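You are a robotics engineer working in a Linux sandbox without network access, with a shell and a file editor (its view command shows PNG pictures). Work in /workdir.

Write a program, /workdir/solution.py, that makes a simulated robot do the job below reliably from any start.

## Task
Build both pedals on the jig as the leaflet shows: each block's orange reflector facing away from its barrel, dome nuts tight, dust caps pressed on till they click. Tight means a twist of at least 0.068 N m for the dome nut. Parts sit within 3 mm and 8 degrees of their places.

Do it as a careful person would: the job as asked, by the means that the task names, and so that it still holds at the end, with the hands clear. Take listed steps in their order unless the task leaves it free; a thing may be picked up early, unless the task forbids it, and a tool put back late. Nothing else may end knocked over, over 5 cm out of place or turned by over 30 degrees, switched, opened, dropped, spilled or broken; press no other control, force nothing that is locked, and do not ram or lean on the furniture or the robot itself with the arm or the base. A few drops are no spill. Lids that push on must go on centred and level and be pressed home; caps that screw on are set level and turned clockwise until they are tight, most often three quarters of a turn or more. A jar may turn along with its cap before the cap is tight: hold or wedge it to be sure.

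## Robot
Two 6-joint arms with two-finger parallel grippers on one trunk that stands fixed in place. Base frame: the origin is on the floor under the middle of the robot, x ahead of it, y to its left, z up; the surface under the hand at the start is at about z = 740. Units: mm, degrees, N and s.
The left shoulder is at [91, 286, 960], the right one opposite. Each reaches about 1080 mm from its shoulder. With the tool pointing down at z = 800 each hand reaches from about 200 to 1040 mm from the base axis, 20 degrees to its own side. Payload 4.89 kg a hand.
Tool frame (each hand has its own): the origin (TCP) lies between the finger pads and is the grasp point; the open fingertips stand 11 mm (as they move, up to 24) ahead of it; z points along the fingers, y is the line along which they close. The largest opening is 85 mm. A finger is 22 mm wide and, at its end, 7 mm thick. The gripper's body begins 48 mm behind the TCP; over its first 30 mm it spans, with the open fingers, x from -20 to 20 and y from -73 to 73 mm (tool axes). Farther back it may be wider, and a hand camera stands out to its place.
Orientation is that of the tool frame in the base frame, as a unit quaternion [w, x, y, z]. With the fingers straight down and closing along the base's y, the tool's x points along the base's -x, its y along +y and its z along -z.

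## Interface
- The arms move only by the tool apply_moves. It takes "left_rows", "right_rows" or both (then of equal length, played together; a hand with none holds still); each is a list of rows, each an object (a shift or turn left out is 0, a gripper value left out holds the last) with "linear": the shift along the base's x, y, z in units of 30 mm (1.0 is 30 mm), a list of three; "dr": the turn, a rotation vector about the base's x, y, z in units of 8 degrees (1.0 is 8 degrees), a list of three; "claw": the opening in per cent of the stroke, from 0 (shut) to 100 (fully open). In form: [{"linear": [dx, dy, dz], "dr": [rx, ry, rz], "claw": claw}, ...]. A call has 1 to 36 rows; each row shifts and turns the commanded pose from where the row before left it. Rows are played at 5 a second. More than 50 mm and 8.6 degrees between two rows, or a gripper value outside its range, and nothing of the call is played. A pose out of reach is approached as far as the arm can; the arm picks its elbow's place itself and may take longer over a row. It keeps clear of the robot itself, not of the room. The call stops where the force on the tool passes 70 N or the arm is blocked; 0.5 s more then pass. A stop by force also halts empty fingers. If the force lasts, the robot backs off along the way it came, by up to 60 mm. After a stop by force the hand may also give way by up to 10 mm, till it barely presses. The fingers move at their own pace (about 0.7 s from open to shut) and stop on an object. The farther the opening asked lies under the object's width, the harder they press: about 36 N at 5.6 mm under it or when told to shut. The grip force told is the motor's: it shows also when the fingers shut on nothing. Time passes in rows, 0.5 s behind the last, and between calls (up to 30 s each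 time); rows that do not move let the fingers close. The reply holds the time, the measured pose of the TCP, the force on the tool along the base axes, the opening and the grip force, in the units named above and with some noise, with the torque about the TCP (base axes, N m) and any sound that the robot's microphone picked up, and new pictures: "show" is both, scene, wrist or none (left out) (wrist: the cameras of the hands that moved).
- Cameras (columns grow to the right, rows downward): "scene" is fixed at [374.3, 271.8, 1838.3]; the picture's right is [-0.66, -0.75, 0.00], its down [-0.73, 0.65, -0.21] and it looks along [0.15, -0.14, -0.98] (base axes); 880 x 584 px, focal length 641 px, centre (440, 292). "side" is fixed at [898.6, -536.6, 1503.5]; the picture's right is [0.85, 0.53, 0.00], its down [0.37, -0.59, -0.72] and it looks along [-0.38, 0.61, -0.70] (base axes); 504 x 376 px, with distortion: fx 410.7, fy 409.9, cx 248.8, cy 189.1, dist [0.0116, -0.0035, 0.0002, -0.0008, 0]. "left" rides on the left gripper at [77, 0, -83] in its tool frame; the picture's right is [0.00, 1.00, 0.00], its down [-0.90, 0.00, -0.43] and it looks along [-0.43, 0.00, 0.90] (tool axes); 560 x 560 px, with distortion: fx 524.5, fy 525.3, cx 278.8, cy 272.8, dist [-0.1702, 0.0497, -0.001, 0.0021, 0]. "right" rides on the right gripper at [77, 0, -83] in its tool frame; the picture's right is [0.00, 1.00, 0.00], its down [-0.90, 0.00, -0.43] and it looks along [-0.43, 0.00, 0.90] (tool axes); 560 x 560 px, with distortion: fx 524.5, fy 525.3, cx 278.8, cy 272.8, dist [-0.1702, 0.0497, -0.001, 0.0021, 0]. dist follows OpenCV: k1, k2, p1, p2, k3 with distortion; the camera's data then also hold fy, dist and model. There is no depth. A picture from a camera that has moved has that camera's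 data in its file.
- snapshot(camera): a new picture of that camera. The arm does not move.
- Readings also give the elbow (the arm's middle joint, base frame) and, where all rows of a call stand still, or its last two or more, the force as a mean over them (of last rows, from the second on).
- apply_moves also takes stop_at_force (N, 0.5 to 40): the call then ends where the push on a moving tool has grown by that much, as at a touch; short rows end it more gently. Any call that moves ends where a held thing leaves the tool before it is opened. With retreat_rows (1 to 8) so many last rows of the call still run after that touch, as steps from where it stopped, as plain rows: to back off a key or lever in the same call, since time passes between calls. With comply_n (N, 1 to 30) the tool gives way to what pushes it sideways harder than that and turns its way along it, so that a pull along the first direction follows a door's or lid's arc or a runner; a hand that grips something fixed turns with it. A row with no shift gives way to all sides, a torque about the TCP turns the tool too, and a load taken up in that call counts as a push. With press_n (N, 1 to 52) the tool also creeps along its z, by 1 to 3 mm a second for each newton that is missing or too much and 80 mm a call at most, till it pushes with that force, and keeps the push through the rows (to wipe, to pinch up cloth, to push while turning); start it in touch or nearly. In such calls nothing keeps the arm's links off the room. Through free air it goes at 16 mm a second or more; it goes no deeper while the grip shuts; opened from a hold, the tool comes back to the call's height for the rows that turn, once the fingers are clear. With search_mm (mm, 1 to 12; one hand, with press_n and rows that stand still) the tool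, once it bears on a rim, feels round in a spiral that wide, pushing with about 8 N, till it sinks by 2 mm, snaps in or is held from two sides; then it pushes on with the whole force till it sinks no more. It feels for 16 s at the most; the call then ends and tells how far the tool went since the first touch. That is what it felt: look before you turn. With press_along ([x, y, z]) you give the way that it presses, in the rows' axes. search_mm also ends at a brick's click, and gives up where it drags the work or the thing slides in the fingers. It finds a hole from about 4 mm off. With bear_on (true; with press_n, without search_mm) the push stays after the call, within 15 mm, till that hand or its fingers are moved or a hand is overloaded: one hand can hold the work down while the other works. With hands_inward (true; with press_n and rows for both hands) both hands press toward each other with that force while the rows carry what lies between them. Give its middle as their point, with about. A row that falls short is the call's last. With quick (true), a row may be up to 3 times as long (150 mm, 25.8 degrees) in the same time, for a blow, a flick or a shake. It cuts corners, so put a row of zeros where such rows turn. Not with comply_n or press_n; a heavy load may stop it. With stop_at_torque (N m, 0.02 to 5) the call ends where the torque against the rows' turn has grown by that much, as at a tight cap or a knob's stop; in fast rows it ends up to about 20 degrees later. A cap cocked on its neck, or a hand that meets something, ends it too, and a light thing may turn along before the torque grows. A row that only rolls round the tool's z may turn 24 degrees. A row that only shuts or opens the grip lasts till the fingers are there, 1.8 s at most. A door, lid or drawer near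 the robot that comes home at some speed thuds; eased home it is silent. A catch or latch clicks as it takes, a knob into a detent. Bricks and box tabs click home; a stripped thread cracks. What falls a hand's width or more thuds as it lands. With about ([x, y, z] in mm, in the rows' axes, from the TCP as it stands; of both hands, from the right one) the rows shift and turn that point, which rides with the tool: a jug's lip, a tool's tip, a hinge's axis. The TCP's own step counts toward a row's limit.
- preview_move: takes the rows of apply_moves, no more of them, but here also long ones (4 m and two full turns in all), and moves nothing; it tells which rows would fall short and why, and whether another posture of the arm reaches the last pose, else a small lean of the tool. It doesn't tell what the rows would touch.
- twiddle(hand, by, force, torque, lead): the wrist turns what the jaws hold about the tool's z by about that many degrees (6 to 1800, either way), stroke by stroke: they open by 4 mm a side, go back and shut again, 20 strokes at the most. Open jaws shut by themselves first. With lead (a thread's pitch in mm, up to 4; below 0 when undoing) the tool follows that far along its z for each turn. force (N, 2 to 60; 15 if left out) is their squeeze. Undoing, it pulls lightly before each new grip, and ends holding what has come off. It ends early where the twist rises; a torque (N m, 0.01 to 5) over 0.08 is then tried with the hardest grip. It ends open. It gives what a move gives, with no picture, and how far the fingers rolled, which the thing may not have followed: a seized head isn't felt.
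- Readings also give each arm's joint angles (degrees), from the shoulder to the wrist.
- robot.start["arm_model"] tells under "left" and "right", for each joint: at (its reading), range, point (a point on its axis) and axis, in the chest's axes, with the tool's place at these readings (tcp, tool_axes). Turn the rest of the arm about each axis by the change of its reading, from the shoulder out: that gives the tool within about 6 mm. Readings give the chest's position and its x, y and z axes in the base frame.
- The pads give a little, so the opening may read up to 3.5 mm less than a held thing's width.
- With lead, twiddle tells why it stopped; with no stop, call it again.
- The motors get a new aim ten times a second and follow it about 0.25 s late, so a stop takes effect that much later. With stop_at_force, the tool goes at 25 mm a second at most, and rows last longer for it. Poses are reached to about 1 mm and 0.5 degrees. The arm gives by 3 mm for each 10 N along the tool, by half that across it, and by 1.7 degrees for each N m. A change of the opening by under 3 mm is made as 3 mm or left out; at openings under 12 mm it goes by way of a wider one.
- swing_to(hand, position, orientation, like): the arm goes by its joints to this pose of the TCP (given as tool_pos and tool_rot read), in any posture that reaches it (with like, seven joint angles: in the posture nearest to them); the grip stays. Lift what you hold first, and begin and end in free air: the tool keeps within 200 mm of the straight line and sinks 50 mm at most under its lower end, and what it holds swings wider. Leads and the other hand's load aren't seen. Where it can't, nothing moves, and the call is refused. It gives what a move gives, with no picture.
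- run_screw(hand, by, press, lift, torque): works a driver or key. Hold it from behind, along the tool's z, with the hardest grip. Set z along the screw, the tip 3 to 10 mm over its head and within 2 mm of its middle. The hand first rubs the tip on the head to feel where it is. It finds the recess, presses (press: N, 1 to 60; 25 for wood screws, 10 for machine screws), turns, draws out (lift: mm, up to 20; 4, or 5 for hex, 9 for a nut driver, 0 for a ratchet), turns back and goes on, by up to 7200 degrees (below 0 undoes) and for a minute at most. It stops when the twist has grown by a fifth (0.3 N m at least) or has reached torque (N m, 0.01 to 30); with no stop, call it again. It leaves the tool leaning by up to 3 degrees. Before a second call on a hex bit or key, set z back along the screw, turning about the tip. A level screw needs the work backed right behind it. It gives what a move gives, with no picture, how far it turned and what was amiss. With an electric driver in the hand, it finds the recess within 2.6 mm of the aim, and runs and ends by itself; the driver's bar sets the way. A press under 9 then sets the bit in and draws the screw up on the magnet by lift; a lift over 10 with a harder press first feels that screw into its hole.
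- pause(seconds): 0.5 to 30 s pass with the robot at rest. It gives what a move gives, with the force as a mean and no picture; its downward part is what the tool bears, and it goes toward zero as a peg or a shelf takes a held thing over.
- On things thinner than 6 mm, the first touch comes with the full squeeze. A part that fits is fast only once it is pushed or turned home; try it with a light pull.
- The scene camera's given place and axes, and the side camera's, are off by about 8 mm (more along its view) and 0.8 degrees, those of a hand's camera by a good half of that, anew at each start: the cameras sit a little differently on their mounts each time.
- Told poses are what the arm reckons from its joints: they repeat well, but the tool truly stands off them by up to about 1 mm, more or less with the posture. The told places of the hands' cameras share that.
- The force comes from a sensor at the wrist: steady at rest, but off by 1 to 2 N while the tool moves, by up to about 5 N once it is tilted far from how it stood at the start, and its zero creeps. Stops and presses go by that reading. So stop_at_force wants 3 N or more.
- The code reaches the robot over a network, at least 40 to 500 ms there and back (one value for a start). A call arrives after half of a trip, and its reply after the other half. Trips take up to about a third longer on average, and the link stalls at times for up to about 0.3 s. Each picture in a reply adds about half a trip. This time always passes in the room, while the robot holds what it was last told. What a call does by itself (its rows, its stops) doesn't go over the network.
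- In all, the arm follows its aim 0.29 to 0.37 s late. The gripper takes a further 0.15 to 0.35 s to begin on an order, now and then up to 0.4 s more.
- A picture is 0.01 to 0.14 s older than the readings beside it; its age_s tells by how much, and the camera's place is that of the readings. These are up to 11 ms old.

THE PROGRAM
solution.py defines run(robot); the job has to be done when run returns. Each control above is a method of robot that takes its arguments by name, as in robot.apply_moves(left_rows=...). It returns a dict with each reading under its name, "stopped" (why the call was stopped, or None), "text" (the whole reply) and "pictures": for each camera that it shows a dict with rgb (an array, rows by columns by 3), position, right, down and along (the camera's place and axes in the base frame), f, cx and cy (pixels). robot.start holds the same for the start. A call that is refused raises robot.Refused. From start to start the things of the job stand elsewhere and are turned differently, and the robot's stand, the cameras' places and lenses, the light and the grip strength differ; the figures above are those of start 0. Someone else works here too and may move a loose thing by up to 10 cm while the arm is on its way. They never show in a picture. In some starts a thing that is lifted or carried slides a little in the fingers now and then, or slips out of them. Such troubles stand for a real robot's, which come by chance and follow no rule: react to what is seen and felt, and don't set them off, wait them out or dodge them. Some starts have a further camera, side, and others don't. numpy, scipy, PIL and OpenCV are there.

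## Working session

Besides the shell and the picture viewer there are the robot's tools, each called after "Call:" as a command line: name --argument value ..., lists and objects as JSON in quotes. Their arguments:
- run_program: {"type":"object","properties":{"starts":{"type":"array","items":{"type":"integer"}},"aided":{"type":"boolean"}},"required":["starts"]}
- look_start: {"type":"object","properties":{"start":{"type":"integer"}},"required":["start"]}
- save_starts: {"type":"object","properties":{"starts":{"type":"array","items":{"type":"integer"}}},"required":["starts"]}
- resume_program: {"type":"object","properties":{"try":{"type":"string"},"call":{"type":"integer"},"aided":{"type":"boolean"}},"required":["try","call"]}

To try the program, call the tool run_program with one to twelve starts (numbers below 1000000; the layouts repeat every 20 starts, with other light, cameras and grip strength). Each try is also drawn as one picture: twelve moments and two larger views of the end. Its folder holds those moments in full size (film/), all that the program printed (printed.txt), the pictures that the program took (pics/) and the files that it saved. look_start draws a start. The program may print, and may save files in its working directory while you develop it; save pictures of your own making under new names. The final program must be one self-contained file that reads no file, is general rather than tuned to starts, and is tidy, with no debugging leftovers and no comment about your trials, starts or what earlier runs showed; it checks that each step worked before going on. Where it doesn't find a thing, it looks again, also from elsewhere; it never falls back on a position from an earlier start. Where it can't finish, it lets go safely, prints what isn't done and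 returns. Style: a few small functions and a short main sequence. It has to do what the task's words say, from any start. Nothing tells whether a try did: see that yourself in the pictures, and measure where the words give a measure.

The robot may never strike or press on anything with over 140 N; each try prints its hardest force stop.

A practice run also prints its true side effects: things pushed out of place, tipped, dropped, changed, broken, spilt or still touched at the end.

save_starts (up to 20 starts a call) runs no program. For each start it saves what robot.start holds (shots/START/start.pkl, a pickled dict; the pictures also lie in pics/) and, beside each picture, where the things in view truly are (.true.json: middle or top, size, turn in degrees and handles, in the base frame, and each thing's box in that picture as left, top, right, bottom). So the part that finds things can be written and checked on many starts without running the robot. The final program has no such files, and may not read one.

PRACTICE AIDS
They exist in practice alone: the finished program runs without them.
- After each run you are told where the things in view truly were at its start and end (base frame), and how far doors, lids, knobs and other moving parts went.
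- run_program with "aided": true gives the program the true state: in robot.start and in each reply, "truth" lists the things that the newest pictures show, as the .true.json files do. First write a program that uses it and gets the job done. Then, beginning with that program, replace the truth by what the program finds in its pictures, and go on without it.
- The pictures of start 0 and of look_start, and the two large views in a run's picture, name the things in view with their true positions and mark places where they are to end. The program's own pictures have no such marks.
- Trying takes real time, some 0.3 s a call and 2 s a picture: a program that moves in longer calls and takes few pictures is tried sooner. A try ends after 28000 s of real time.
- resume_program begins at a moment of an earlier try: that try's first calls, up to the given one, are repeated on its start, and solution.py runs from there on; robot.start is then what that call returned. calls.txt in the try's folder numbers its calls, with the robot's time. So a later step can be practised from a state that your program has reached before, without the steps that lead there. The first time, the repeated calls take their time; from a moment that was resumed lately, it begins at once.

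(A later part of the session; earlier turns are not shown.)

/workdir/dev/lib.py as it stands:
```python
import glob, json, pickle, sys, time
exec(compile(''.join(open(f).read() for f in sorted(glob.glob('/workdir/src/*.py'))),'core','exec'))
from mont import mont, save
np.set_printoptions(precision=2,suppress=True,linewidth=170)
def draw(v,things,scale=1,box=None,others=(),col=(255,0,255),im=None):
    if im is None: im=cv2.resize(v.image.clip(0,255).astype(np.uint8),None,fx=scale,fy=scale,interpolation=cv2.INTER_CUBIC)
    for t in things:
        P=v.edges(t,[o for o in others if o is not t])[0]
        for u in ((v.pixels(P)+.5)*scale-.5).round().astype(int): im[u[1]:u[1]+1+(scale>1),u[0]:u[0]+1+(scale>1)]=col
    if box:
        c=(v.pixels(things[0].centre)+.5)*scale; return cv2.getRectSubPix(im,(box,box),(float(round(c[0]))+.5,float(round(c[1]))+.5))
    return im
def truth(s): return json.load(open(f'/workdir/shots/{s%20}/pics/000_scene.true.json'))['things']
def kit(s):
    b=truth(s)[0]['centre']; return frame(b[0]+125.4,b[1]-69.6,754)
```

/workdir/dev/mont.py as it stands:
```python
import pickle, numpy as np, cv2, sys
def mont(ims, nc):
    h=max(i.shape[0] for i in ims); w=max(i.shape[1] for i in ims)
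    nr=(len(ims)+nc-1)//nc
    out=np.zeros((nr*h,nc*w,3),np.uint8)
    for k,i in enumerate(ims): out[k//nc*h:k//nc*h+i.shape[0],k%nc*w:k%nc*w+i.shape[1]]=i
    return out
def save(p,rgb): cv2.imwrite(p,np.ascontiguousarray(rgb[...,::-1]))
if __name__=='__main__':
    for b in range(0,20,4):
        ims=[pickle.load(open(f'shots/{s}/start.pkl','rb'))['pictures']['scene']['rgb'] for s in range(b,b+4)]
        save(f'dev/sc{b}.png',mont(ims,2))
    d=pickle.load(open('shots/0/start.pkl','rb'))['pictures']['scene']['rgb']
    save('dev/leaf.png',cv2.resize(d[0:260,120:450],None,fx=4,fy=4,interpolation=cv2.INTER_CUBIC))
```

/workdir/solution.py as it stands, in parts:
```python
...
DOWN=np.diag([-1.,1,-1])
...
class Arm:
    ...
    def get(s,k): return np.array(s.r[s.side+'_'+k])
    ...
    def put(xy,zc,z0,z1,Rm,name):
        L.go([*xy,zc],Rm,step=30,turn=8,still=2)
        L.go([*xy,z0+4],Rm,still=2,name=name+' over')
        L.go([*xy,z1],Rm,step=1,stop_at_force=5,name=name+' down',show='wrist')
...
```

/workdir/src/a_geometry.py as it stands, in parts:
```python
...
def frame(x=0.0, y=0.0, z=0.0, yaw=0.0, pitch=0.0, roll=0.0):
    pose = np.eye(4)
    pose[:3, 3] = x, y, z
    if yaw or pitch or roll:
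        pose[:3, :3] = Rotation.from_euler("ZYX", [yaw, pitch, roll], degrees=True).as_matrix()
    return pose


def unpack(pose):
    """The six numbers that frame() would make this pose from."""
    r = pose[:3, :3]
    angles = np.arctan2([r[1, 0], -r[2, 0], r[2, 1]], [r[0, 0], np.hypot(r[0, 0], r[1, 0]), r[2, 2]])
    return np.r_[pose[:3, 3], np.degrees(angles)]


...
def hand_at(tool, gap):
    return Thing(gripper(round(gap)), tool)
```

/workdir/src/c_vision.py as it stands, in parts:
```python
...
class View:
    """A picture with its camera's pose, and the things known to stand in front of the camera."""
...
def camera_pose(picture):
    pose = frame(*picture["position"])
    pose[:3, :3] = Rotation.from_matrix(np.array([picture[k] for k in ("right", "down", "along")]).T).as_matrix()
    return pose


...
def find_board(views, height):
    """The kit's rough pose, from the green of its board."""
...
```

View /workdir/start0/pics/000_scene.png

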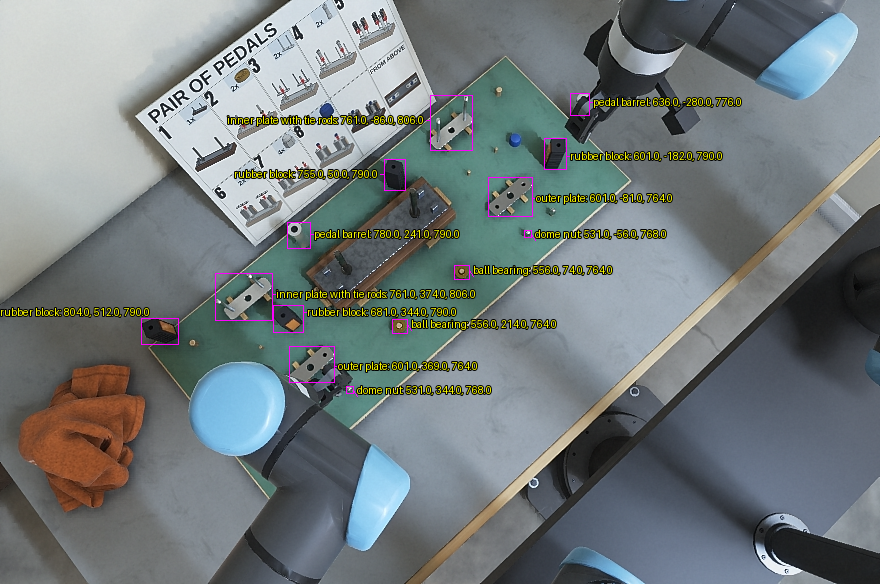

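View /workdir/dev/a.png

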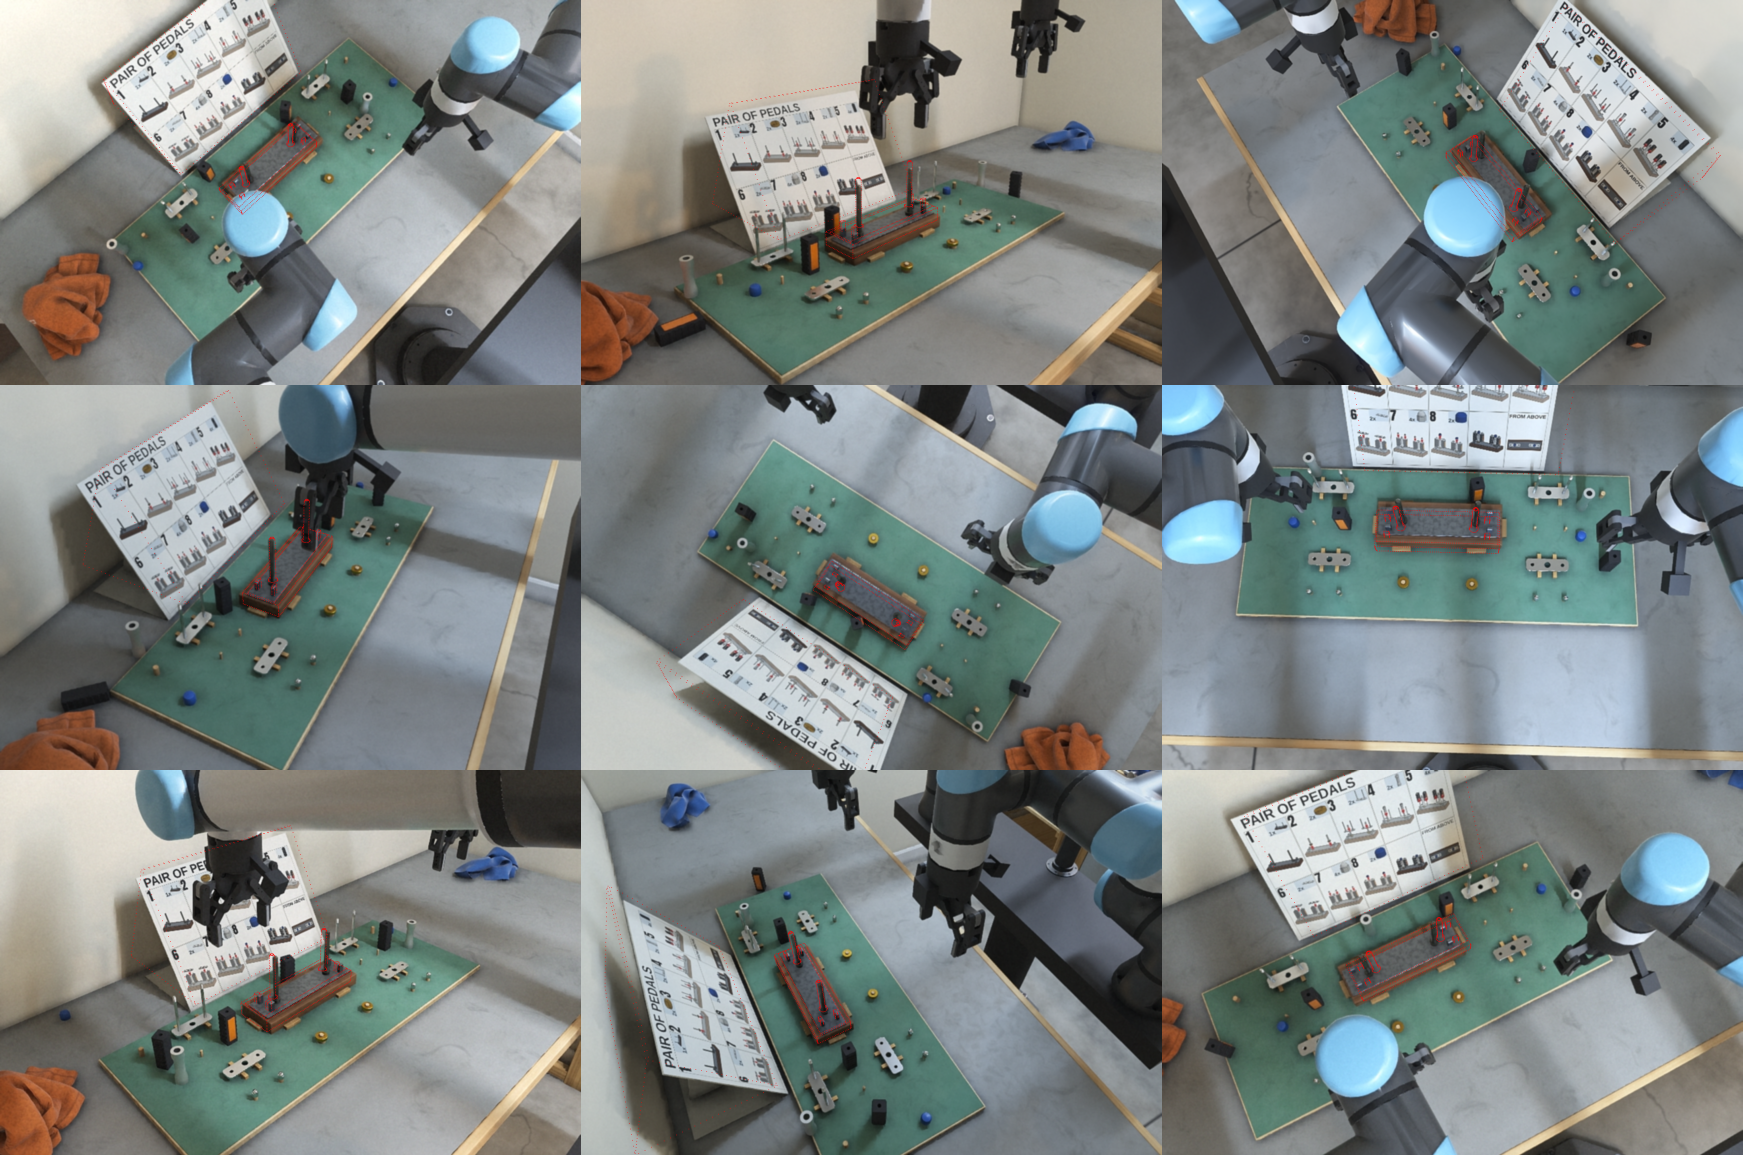

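```bash
cd /workdir && python -c "
import pickle,json
d=pickle.load(open('shots/0/start.pkl','rb'))
print(d.keys())
print(json.dumps(d['arm_model'],default=str))
print({k:(v if k!='rgb' else v.shape) for k,v in d['pictures']['left'].items()})
print(d['text'][:1500])
for t in json.load(open('shots/0/pics/000_scene.true.json'))['things']: print(t)
"; ls runs runs/*
```

```text
dict_keys(['stopped', 'text', 'clock', 'left_tool_pos', 'left_tool_rot', 'left_wrist_force', 'left_torque', 'left_finger_gap', 'left_gripper_force', 'left_joint angles', 'left_elbow', 'right_tool_pos', 'right_tool_rot', 'right_wrist_force', 'right_torque', 'right_finger_gap', 'right_gripper_force', 'right_joint angles', 'right_elbow', 'chest position', 'chest axes', 'pictures', 'arm_model'])
{"left": {"at": [-13.11, -4.99, 0.0, 114.66, 109.71, 90.04, -13.1], "range": [[-170.0, 170.0], [-95.0, 112.0], [0.0, 0.0], [2.0, 164.0], [-66.0, 273.0], [-170.0, 170.0], [-175.0, 175.0]], "point": [[60.0, 420.0, 0.0], [91.3, 285.6, 0.0], [91.3, 285.6, 0.0], [25.6, 404.8, 423.4], [385.1, 488.5, 291.5], [413.9, 364.8, 291.5], [511.3, 387.6, 191.5]], "axis": [[0.0, 0.0, -1.0], [-0.2268, 0.974, 0.0], [0.0, 0.0, 0.0], [-0.2268, 0.974, 0.0], [0.2268, -0.974, 0.0], [0.974, 0.2268, 0.0007], [-0.0006, -0.0008, 1.0]], "slides": [false, false, false, false, false, false, false], "tcp": [511.4, 387.7, 49.5], "tool_axes": [[-1.0, -0.0002, -0.0006], [-0.0002, 1.0, 0.0008], [0.0006, 0.0008, -1.0]]}, "right": {"at": [15.4, 6.71, 0.0, 93.54, 100.25, 89.98, 15.41], "range": [[-170.0, 170.0], [-95.0, 112.0], [0.0, 0.0], [2.0, 164.0], [-66.0, 273.0], [-170.0, 170.0], [-175.0, 175.0]], "point": [[60.0, -420.0, 0.0], [23.4, -287.0, 0.0], [23.4, -287.0, 0.0], [106.0, -400.1, 422.1], [477.9, -297.7, 352.4], [444.2, -175.2, 352.4], [540.6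, -148.6, 252.4]], "axis": [[0.0, 0.0, 1.0], [-0.2655, 0.9641, 0.0], [0.0, 0.0, 0.0], [-0.2655, 0.9641, 0.0], [0.2655, -0.9641, 0.0], [-0.9641, -0.2655, 0.0], [-0.0001, 0.0004, -1.0]], "slides": [false, false, false, false, false, false, false], "tcp": [540.6, -148.6, 110.3], "tool_axes": [[-1.0, 0.0002, 0.0001], [0.0002, 1.0, 0.0004], [-0.0001, 0.0004, -1.0]]}}
{'position': array([ 435.2,  388. , 1093.3]), 'right': array([-0.001 ,  1.    ,  0.0012]), 'down': array([9.023e-01, 4.000e-04, 4.311e-01]), 'along': array([ 0.4311,  0.0015, -0.9023]), 'f': 524.5, 'cx': 278.8, 'cy': 272.8, 'fy': 525.3, 'dist': array([-0.1702,  0.0497, -0.001 ,  0.0021,  0.    ]), 'model': 'radial', 'age_s': 0.026, 'rgb': (560, 560, 3)}
clock: 0.0
left_tool_pos: [511.3, 387.6, 1009.6]
left_tool_rot: [0.0, 0.0, 1.0, 0.0]
left_wrist_force: [0.0, 0.0, 0.0]
left_torque: [0.0, 0.0, 0.0]
left_finger_gap: 85.0
left_gripper_force: 0.1
left_joint angles: [-13.1, -5.0, 0.0, 114.7, 109.7, 90.0, -13.1]
left_elbow: [26.1, 404.7, 1383.1]
right_tool_pos: [540.6, -148.5, 1070.3]
right_tool_rot: [0.0, 0.0, 1.0, 0.0]
right_wrist_force: [0.0, 0.0, 0.0]
right_torque: [0.0, 0.0, 0.0]
right_finger_gap: 85.0
right_gripper_force: 0.0
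right_joint angles: [15.4, 6.7, 0.0, 93.5, 100.2, 90.0, 15.4]
right_elbow: [105.8, -400.1, 1382.0]
chest position: [0.0, 0.1, 959.9]
chest axes: [[1.0, 0.0, 0.0], [0.0, 1.0, 0.0], [0.0, 0.0, 1.0]]
{'name': 'ball bearing', 'centre': [556.0, 214.0, 764.0], 'size': [24.0, 24.0, 7.0], 'yaw': -90.0, 'tilt': 0, 'foot_top_z': [761.0, 768.0], 'box': [392, 319, 407, 333]}
{'name': 'inner plate with tie rods', 'centre': [761.0, 374.0, 806.0], 'size': [88.0, 26.0, 88.0], 'yaw': -90.0, 'tilt': 0, 'foot_top_z': [762.0, 849.0], 'box': [215, 273, 272, 320]}
{'name': 'pedal barrel', 'centre': [780.0, 241.0, 790.0], 'size': [22.0, 22.0, 72.0], 'yaw': -111.0, 'tilt': 0, 'foot_top_z': [754.0, 826.0], 'box': [287, 222, 310, 248]}
{'name': 'outer plate', 'centre': [601.0, 369.0, 764.0], 'size': [88.0, 26.0, 4.0], 'yaw': -90.0, 'tilt': 0, 'foot_top_z': [762.0, 766.0], 'box': [289, 346, 334, 382]}
{'name': 'rubber block', 'centre': [681.0, 344.0, 790.0], 'size': [24.0, 25.0, 72.0], 'yaw': 180.0, 'tilt': 0, 'foot_top_z': [754.0, 826.0], 'box': [273, 305, 303, 332]}
{'name': 'rubber block', 'centre': [804.0, 512.0, 790.0], 'size': [24.0, 25.0, 72.0], 'yaw': -106.0, 'tilt': 0, 'foot_top_z': [754.0, 826.0], 'box': [141, 318, 178, 344]}
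{'name': 'ball bearing', 'centre': [556.0, 74.0, 764.0], 'size': [24.0, 24.0, 7.0], 'yaw': -90.0, 'tilt': 0, 'foot_top_z': [761.0, 768.0], 'box': [454, 265, 469, 279]}
{'name': 'inner plate with tie rods', 'centre': [761.0, -86.0, 806.0], 'size': [88.0, 26.0, 88.0], 'yaw': -90.0, 'tilt': 0, 'foot_top_z': [762.0, 849.0], 'box': [430, 95, 472, 150]}
{'name': 'pedal barrel', 'centre': [636.0, -280.0, 776.0], 'size': [22.0, 22.0, 72.0], 'yaw': -47.0, 'tilt': 0, 'foot_top_z': [740.0, 812.0], 'box': [570, 93, 589, 115]}
{'name': 'outer plate', 'centre': [601.0, -81.0, 764.0], 'size': [88.0, 26.0, 4.0], 'yaw': -90.0, 'tilt': 0, 'foot_top_z': [762.0, 766.0], 'box': [488, 177, 532, 216]}
{'name': 'rubber block', 'centre': [755.0, 50.0, 790.0], 'size': [24.0, 25.0, 72.0], 'yaw': -59.0, 'tilt': 0, 'foot_top_z': [754.0, 826.0], 'box': [384, 159, 405, 190]}
{'name': 'rubber block', 'centre': [601.0, -182.0, 790.0], 'size': [24.0, 25.0, 72.0], 'yaw': 48.0, 'tilt': 0, 'foot_top_z': [754.0, 826.0], 'box': [544, 138, 566, 169]}
{'name': 'dome nut', 'centre': [531.0, 344.0, 768.0], 'size': [10.0, 12.0, 13.0], 'yaw': -90.0, 'tilt': 0, 'foot_top_z': [762.0, 775.0], 'box': [346, 386, 353, 393]}
{'name': 'dome nut', 'centre': [531.0, 404.0, 768.0], 'size': [10.0, 12.0, 13.0], 'yaw': -90.0, 'tilt': 0, 'foot_top_z': [762.0, 775.0]}
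{'name': 'dust cap', 'centre': [612.0, 514.0, 763.0], 'size': [21.0, 21.0, 17.0], 'yaw': -109.0, 'tilt': 0, 'foot_top_z': [754.0, 771.0]}
{'name': 'dome nut', 'centre': [531.0, -56.0, 768.0], 'size': [10.0, 12.0, 13.0], 'yaw': -90.0, 'tilt': 0, 'foot_top_z': [762.0, 775.0], 'box': [524, 230, 531, 237]}
runs:
002_start0
003_start0
004_start0
005_start0
006_start0
007_start0

runs/002_start0:
calls.txt
explore.pkl
film
film.png
pics
printed.txt
solution.py

runs/003_start0:
calls.txt
explore.pkl
film
film.png
pics
printed.txt
solution.py

runs/004_start0:
calls.txt
explore.pkl
film
film.png
pics
printed.txt
solution.py

runs/005_start0:
calls.txt
explore.pkl
film
film.png
pics
printed.txt
solution.py

runs/006_start0:
calls.txt
explore.pkl
film
film.png
pics
printed.txt
solution.py

runs/007_start0:
calls.txt
explore.pkl
film
film.png
pics
printed.txt
solution.py
```

```bash
cd /workdir && df -h . | tail -1 && ls runs/004_start0/pics | head -8 && head -c 900 runs/004_start0/calls.txt && cd dev && python -c "
from lib import *
for s in range(0,20):
    d=pickle.load(open(f'../shots/{s}/start.pkl','rb'))
    o=[]
    for side in ('left','right'):
        q=d[side+'_tool_rot']; T=frame(*d[side+'_tool_pos']); T[:3,:3]=Rotation.from_quat([*q[1:],q[0]]).as_matrix()
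        o+=list(unpack(inv(T)@camera_pose(d['pictures'][side]))[:3])+list(d[side+'_tool_pos'])+[d['pictures'][side]['f']]
    m=d['arm_model']['left']; P=np.array(m['point']); A=np.array(m['axis'])
    print(s,np.array(o).round(1),P[0],np.array(d['chest position']))
n=A[1]; pl=lambda v:v-n*(v@n)
print(norm(pl(P[3]-P[1])),norm(pl(P[4]-P[3])),(np.array(m['tcp'])-P[0])@n,(P[6]-P[5])@A[5],P[5][2]-m['tcp'][2])
"
```

```text
/dev/vda        252G  1.7G   80G   3% /
000_left.json
000_left.png
000_right.json
000_right.png
000_scene.json
000_scene.png
000_side.json
000_side.png
1 1.6 s apply_moves
2 2.6 s apply_moves
3 4.7 s apply_moves
4 6.7 s apply_moves
5 9.1 s apply_moves
6 10.6 s apply_moves
7 12.5 s apply_moves
8 14.5 s apply_moves
9 16.7 s apply_moves
10 18.1 s apply_moves
11 22.2 s apply_moves
12 26.1 s apply_moves
13 27.5 s apply_moves
14 30.0 s apply_moves
15 31.1 s apply_moves
16 33.2 s apply_moves
17 35.0 s apply_moves
18 37.5 s apply_moves
19 39.6 s apply_moves
20 41.6 s apply_moves
21 43.6 s apply_moves
22 46.1 s apply_moves
23 47.5 s apply_moves
24 51.8 s apply_moves
25 57.2 s apply_moves
26 58.6 s apply_moves
27 60.6 s apply_moves
28 61.7 s apply_moves
29 63.1 s apply_moves
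30 64.9 s apply_moves
31 67.3 s apply_moves
32 68.8 s apply_moves
33 70.6 s apply_moves
34 72.6 s apply_moves
35 77.0 s apply_moves
36 78.4 s apply_moves
37 82.6 s apply_moves
38 87.8 s apply_moves
39 89.2 s apply_moves
40 91.2 s apply_moves
41 92.3 s apply_moves
42 95.5 s ap0 [  76.1    0.4  -83.7  511.3  387.6 1009.6  524.5   76.8   -0.5  -82.5  540.6 -148.5 1070.3  524.5] [ 60. 420.   0.] [  0.    0.1 959.9]
1 [  77.2   -1.2  -84.1  584.1  194.7 1090.   524.5   77.8    0.4  -82.3  593.1 -226.6 1103.4  524.5] [ 60. 420.   0.] [ -0.1   0.  960.1]
2 [  78.1    0.1  -84.3  575.4  237.1 1013.6  524.5   76.8    0.6  -82.2  539.5 -152.5 1007.1  524.5] [ 60. 420.   0.] [ -0.   -0.  959.8]
3 [  77.8    0.4  -84.1  582.7  247.5 1080.4  524.5   76.3    0.5  -82.5  591.9 -222.9 1064.7  524.5] [ 60. 420.   0.] [  0.   -0.  959.8]
4 [  77.2    1.   -84.4  509.5  232.1 1033.   524.5   76.     0.2  -82.2  586.2 -208.1 1026.8  524.5] [ 60. 420.   0.] [  0.  -0. 960.]
5 [  78.3   -0.7  -83.3  691.9  409.8 1049.5  524.5   77.3    0.3  -82.2  546.6 -127.6 1103.1  524.5] [ 60. 420.   0.] [  0.    0.1 959.8]
6 [  77.4   -0.5  -83.8  598.   203.1 1060.8  524.5   77.     0.5  -82.2  661.1 -284.1 1086.9  524.5] [ 60. 420.   0.] [  0.   -0.2 960. ]
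7 [  77.1    0.8  -84.1  639.   466.  1082.   524.5   76.3   -0.   -82.3  550.  -109.  1047.5  524.5] [ 60. 420.   0.] [  0.1   0.  959.9]
8 [  77.5    0.6  -84.1  576.4  294.5 1068.2  524.5   76.4    0.1  -82.3  541.3 -145.9 1092.6  524.5] [ 60. 420.   0.] [  0.1   0.1 959.8]
9 [  76.9   -0.8  -83.8  546.2  315.4 1013.5  524.5   77.7    0.3  -82.4  523.9 -199.  1084.3  524.5] [ 60. 420.   0.] [  0.1   0.1 960.2]
10 [  77.     0.9  -84.3  666.9  423.5 1039.7  524.5   76.1   -0.1  -82.6  550.7 -104.6 1092.6  524.5] [ 60. 420.   0.] [  0.    0.2 959.9]
11 [  75.8    0.7  -84.1  528.3  187.  1043.5  524.5   76.7   -1.1  -82.3  632.  -261.6 1004.4  524.5] [ 60. 420.   0.] [ -0.    0.  960.1]
12 [  76.4    1.   -84.   609.8  345.5 1068.1  524.5   76.2   -0.4  -82.3  551.2 -101.3 1019.9  524.5] [ 60. 420.   0.] [  0.1   0.  960. ]
13 [  76.9    1.2  -84.1  663.8  257.1 1082.   524.5   76.5    0.   -82.3  535.1 -167.7 1049.8  524.5] [ 60. 420.   0.] [ -0.   -0.1 960. ]
14 [  76.2   -0.3  -83.8  607.6  394.9 1053.1  524.5   77.4   -0.5  -82.4  540.1 -151.4 1110.4  524.5] [ 60. 420.   0.] [ -0.   -0.2 959.9]
15 [  77.2    1.   -83.9  502.2  249.5 1047.5  524.5   76.2    0.   -82.2  577.5 -201.6 1097.2  524.5] [ 60. 420.   0.] [ -0.2   0.1 959.8]
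16 [  77.3    0.5  -83.9  532.8  346.5 1080.2  524.5   76.4    0.5  -82.3  616.1  -94.6 1009.   524.5] [ 60. 420.   0.] [  0.   0. 960.]
17 [  75.9    0.   -84.   645.4  314.6 1045.3  524.5   77.2   -0.6  -82.2  593.7 -198.  1034.7  524.5] [ 60. 420.   0.] [  0.1  -0.  960. ]
18 [  77.4    0.3  -84.   556.4  255.5 1092.6  524.5   76.4    0.4  -82.6  526.7 -190.7 1045.3  524.5] [ 60. 420.   0.] [  0.1   0.2 960. ]
19 [  76.9   -1.   -84.   531.   312.3 1043.8  524.5   77.3    0.   -82.5  557.7  -51.4 1059.8  524.5] [ 60. 420.   0.] [ -0.  -0. 960.]
424.95082774990067 391.9497033924592 -133.76233000000002 100.02927999999993 242.2
```

```bash
cd /workdir && cat > src/d_arm.py <<'EOF'
# ---------------------------------------------------------------- moving

class Arm:
    """One arm: its latest readings, its moves and its camera."""
    STROKE, WRIST, KNUCKLE, SIDESTEP, LENGTH = 85.0, 242.0, 100.0, 133.8, 817.0

    def __init__(self, robot, name):
        self.robot, self.name, self.side = robot, name, 1 if name == "left" else -1
        self.base = np.add(robot.start["chest position"], robot.start["arm_model"][name]["point"][0])
        self.note(robot.start)
        self.mount = inv(self.sight()) @ camera_pose(robot.start["pictures"][name])

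    def read(self, name):
        return np.array(self.reply[f"{self.name}_{name}"], float)

    def note(self, reply):
        self.reply = reply
        self.tool = frame(*self.read("tool_pos"))
        self.tool[:3, :3] = Rotation.from_quat(np.roll(self.read("tool_rot"), -1)).as_matrix()
        self.gap = float(self.read("finger_gap"))

    def sight(self):
        """The TCP with the told axes of the camera, which are finer than those of the tool."""
        pose = camera_pose(self.reply["pictures"][self.name])
        pose[:3, 3] = self.tool[:3, 3]
        return pose

    def posture(self, tool):
        """For this pose of the tool: the arm's spare length, its heading, and the twist of its last joint."""
        wrist = put(tool, [0, 0, -self.WRIST]) - self.base
        heading = np.arctan2(wrist[1], wrist[0]) + self.side * np.arcsin(min(1, self.SIDESTEP / norm(wrist[:2])))
        across = np.array([-np.sin(heading), np.cos(heading), 0])
        ahead = np.cross(tool[:3, 2], across)
        forearm_end = wrist + self.side * self.SIDESTEP * across - self.KNUCKLE * ahead / norm(ahead)
        twist = np.arctan2(tool[:3, 0] @ across, tool[:3, 1] @ across)
        return self.LENGTH - norm(forearm_end), np.degrees(heading), -np.degrees(twist)

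    def reaches(self, *tools):
        return all(spare > 12 and abs(twist) < 160 for spare, _, twist in map(self.posture, tools))

    def rows(self, start, end, step, turn):
        """Rows from one pose to another, the wrist turning the way that it can."""
        spin = Rotation.from_matrix(end[:3, :3] @ start[:3, :3].T).as_rotvec(degrees=True)
        twist = self.posture(end)[2] - self.posture(start)[2]
        if abs(twist) > 100:
            halfway = frame(*(end - start)[:3, 3] / 2) @ start @ frame(yaw=-twist / 2)
            return self.rows(start, halfway, step, turn) + self.rows(halfway, end, step, turn)
        shift = (end - start)[:3, 3]
        n = int(np.ceil(max(norm(shift) / step, norm(spin) / turn, 1)))
        return [{"linear": list(shift / n / 30), "dr": list(spin / n / 8)}] * n

    def play(self, rows, **options):
        """Plays the rows; returns why they were stopped, if they were."""
        for i in range(0, len(rows), 36):
            self.note(self.robot.apply_moves(**{f"{self.name}_rows": rows[i:i + 36]}, **options))
            if self.reply["stopped"]:
                break
        return self.reply["stopped"]

    def move(self, *poses, step=45.0, turn=8.0, **options):
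        starts = (self.tool, *poses)
        return self.play([row for a, b in zip(starts, poses) for row in self.rows(a, b, step, turn)], **options)

    def jaws(self, gap):
        self.play([{"claw": 100 * min(gap, self.STROKE) / self.STROKE}])
        return self.gap

    def look(self):
        self.play([{}], show="wrist")
        view = View(self.reply["pictures"][self.name], self.sight() @ self.mount, [hand_at(self.tool, self.gap)])
        view.sight = self.sight()
        return view
EOF
cat > dev/rec.py <<'EOF'


# ---- development only: records all replies
import pickle as _pickle, time as _time


class Recorder:
    def __init__(self, robot):
        self._robot, self.start, self.Refused = robot, robot.start, robot.Refused
        self._file = open("calls.pkl", "wb")
        self._put("start", {}, robot.start)

    def _put(self, name, kw, reply):
        reply = dict(reply)
        if reply.get("pictures"):
            reply["pictures"] = {k: {**p, "rgb": cv2.imencode(".png", p["rgb"])[1]} for k, p in reply["pictures"].items()}
        _pickle.dump((name, kw, reply), self._file)
        self._file.flush()

    def __getattr__(self, name):
        def call(**kw):
            reply = getattr(self._robot, name)(**kw)
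            self._put(name, kw, reply)
            return reply
        return call


_run = run


def run(robot):
    _run(Recorder(robot))
EOF
cat > dev/collect.py <<'EOF'


def aim(target, at, yaw=0.0, pitch=0.0, roll=0.0):
    return frame(*target, yaw, pitch, roll) @ DOWN @ frame(*-np.array(at, float))


def run(robot):
    arms = [Arm(robot, n) for n in ("left", "right")]
    kit = find_board([View(robot.start["pictures"][n]) for n in ("scene", "left", "right")], 754)
    park = lambda arm: arm.move(frame(*arm.tool[:2, 3], 1060) @ DOWN, frame(330, arm.side * 520, 1060) @ DOWN)
    print(robot.preview_move(right_rows=[{"linear": [30, 0, 0]}]))
    print(robot.preview_move(right_rows=[{"linear": [1, 0, 0]}]))
    for arm in arms:
        park(arm)
    robot.snapshot(camera="scene")
    for arm in arms:
        s = arm.side
        plate = put(kit, [-80, s * 225, 10])
        poses = [aim(plate, (-40, 0, 250)), aim(plate, (-40, 0, 125), 0, -28), aim(plate, (0, 40, 130), -s * 80),
                 aim(plate, (-60, -70, 240), -s * 80), aim(plate, (0, 0, 125), 0, 28),
                 aim(plate, (0, -40, 130), s * 110), aim(plate, (-90, 60, 240), s * 110)]
        poses += [kit @ frame(-60, s * 75, 230, s * 60) @ DOWN, kit @ frame(-100, s * 90, 260) @ DOWN, kit @ frame(-100, s * 290, 260) @ DOWN, kit @ frame(-100, s * 470, 260) @ DOWN,
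                  kit @ frame(0, s * 420, 260, -s * 80) @ DOWN, kit @ frame(0, s * 200, 260, s * 80) @ DOWN, kit @ frame(40, s * 380, 260) @ DOWN]
        for pose in poses:
            if arm.reaches(pose):
                stopped = arm.move(pose)
                arm.look()
                print(arm.name, stopped, np.round(arm.posture(arm.tool), 1), arm.read("joint angles"), (unpack(inv(pose) @ arm.tool)).round(1))
            else:
                print("out of reach", arm.posture(pose))
        park(arm)
EOF
cat src/*.py dev/collect.py dev/rec.py > solution.py && cd dev && python -c "
from lib import *
class R: pass
for s in (0,5,16):
  r=R(); r.start=pickle.load(open(f'../shots/{s}/start.pkl','rb'))
  for n in ('left','right'):
    a=Arm(r,n); q=a.read('joint angles'); print(a.posture(a.tool),q,817-np.sqrt(425**2+392**2+2*425*392*np.cos(np.radians(q[3]))), a.posture(a.tool@frame(yaw=-30)))
"
```

```text
(np.float64(374.8826410724524), np.float64(13.08118196710138), np.float64(-13.08118196710138)) [-13.1  -5.    0.  114.7 109.7  90.  -13.1] 375.3489035341572 (np.float64(374.8826410724524), np.float64(13.08118196710138), np.float64(16.918818032898617))
(np.float64(256.80098359287194), np.float64(15.424528184420721), np.float64(-15.424528184420721)) [ 15.4   6.7   0.   93.5 100.2  90.   15.4] 256.68970504997344 (np.float64(256.80098359287194), np.float64(15.424528184420721), np.float64(14.575471815579276))
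(np.float64(202.7101901336431), np.float64(11.297784733458727), np.float64(-11.297762719069354)) [-11.3  18.1   0.   82.6 100.7  90.  -11.3] 202.83089235973137 (np.float64(202.7101901336431), np.float64(11.297784733458727), np.float64(18.702237280930643))
(np.float64(223.7796882303369), np.float64(17.37468036720876), np.float64(-17.489239136124688)) [17.4  8.2  0.  87.  95.3 90.  17.5] 223.9339491927152 (np.float64(223.7796882303369), np.float64(17.37468036720876), np.float64(12.510760863875307))
(np.float64(306.754582606759), np.float64(7.4021965171541435), np.float64(-7.4021965171541435)) [ -7.4  -3.7   0.  102.8  99.1  90.   -7.4] 306.63832374168857 (np.float64(306.754582606759), np.float64(7.4021965171541435), np.float64(22.597803482845855))
(np.float64(212.13756023576445), np.float64(18.34835331217152), np.float64(-18.34835331217152)) [ 18.3  21.1   0.   84.6 105.6  90.   18.4] 212.31339522217877 (np.float64(212.13756023576445), np.float64(18.34835331217152), np.float64(11.651646687828476))
```

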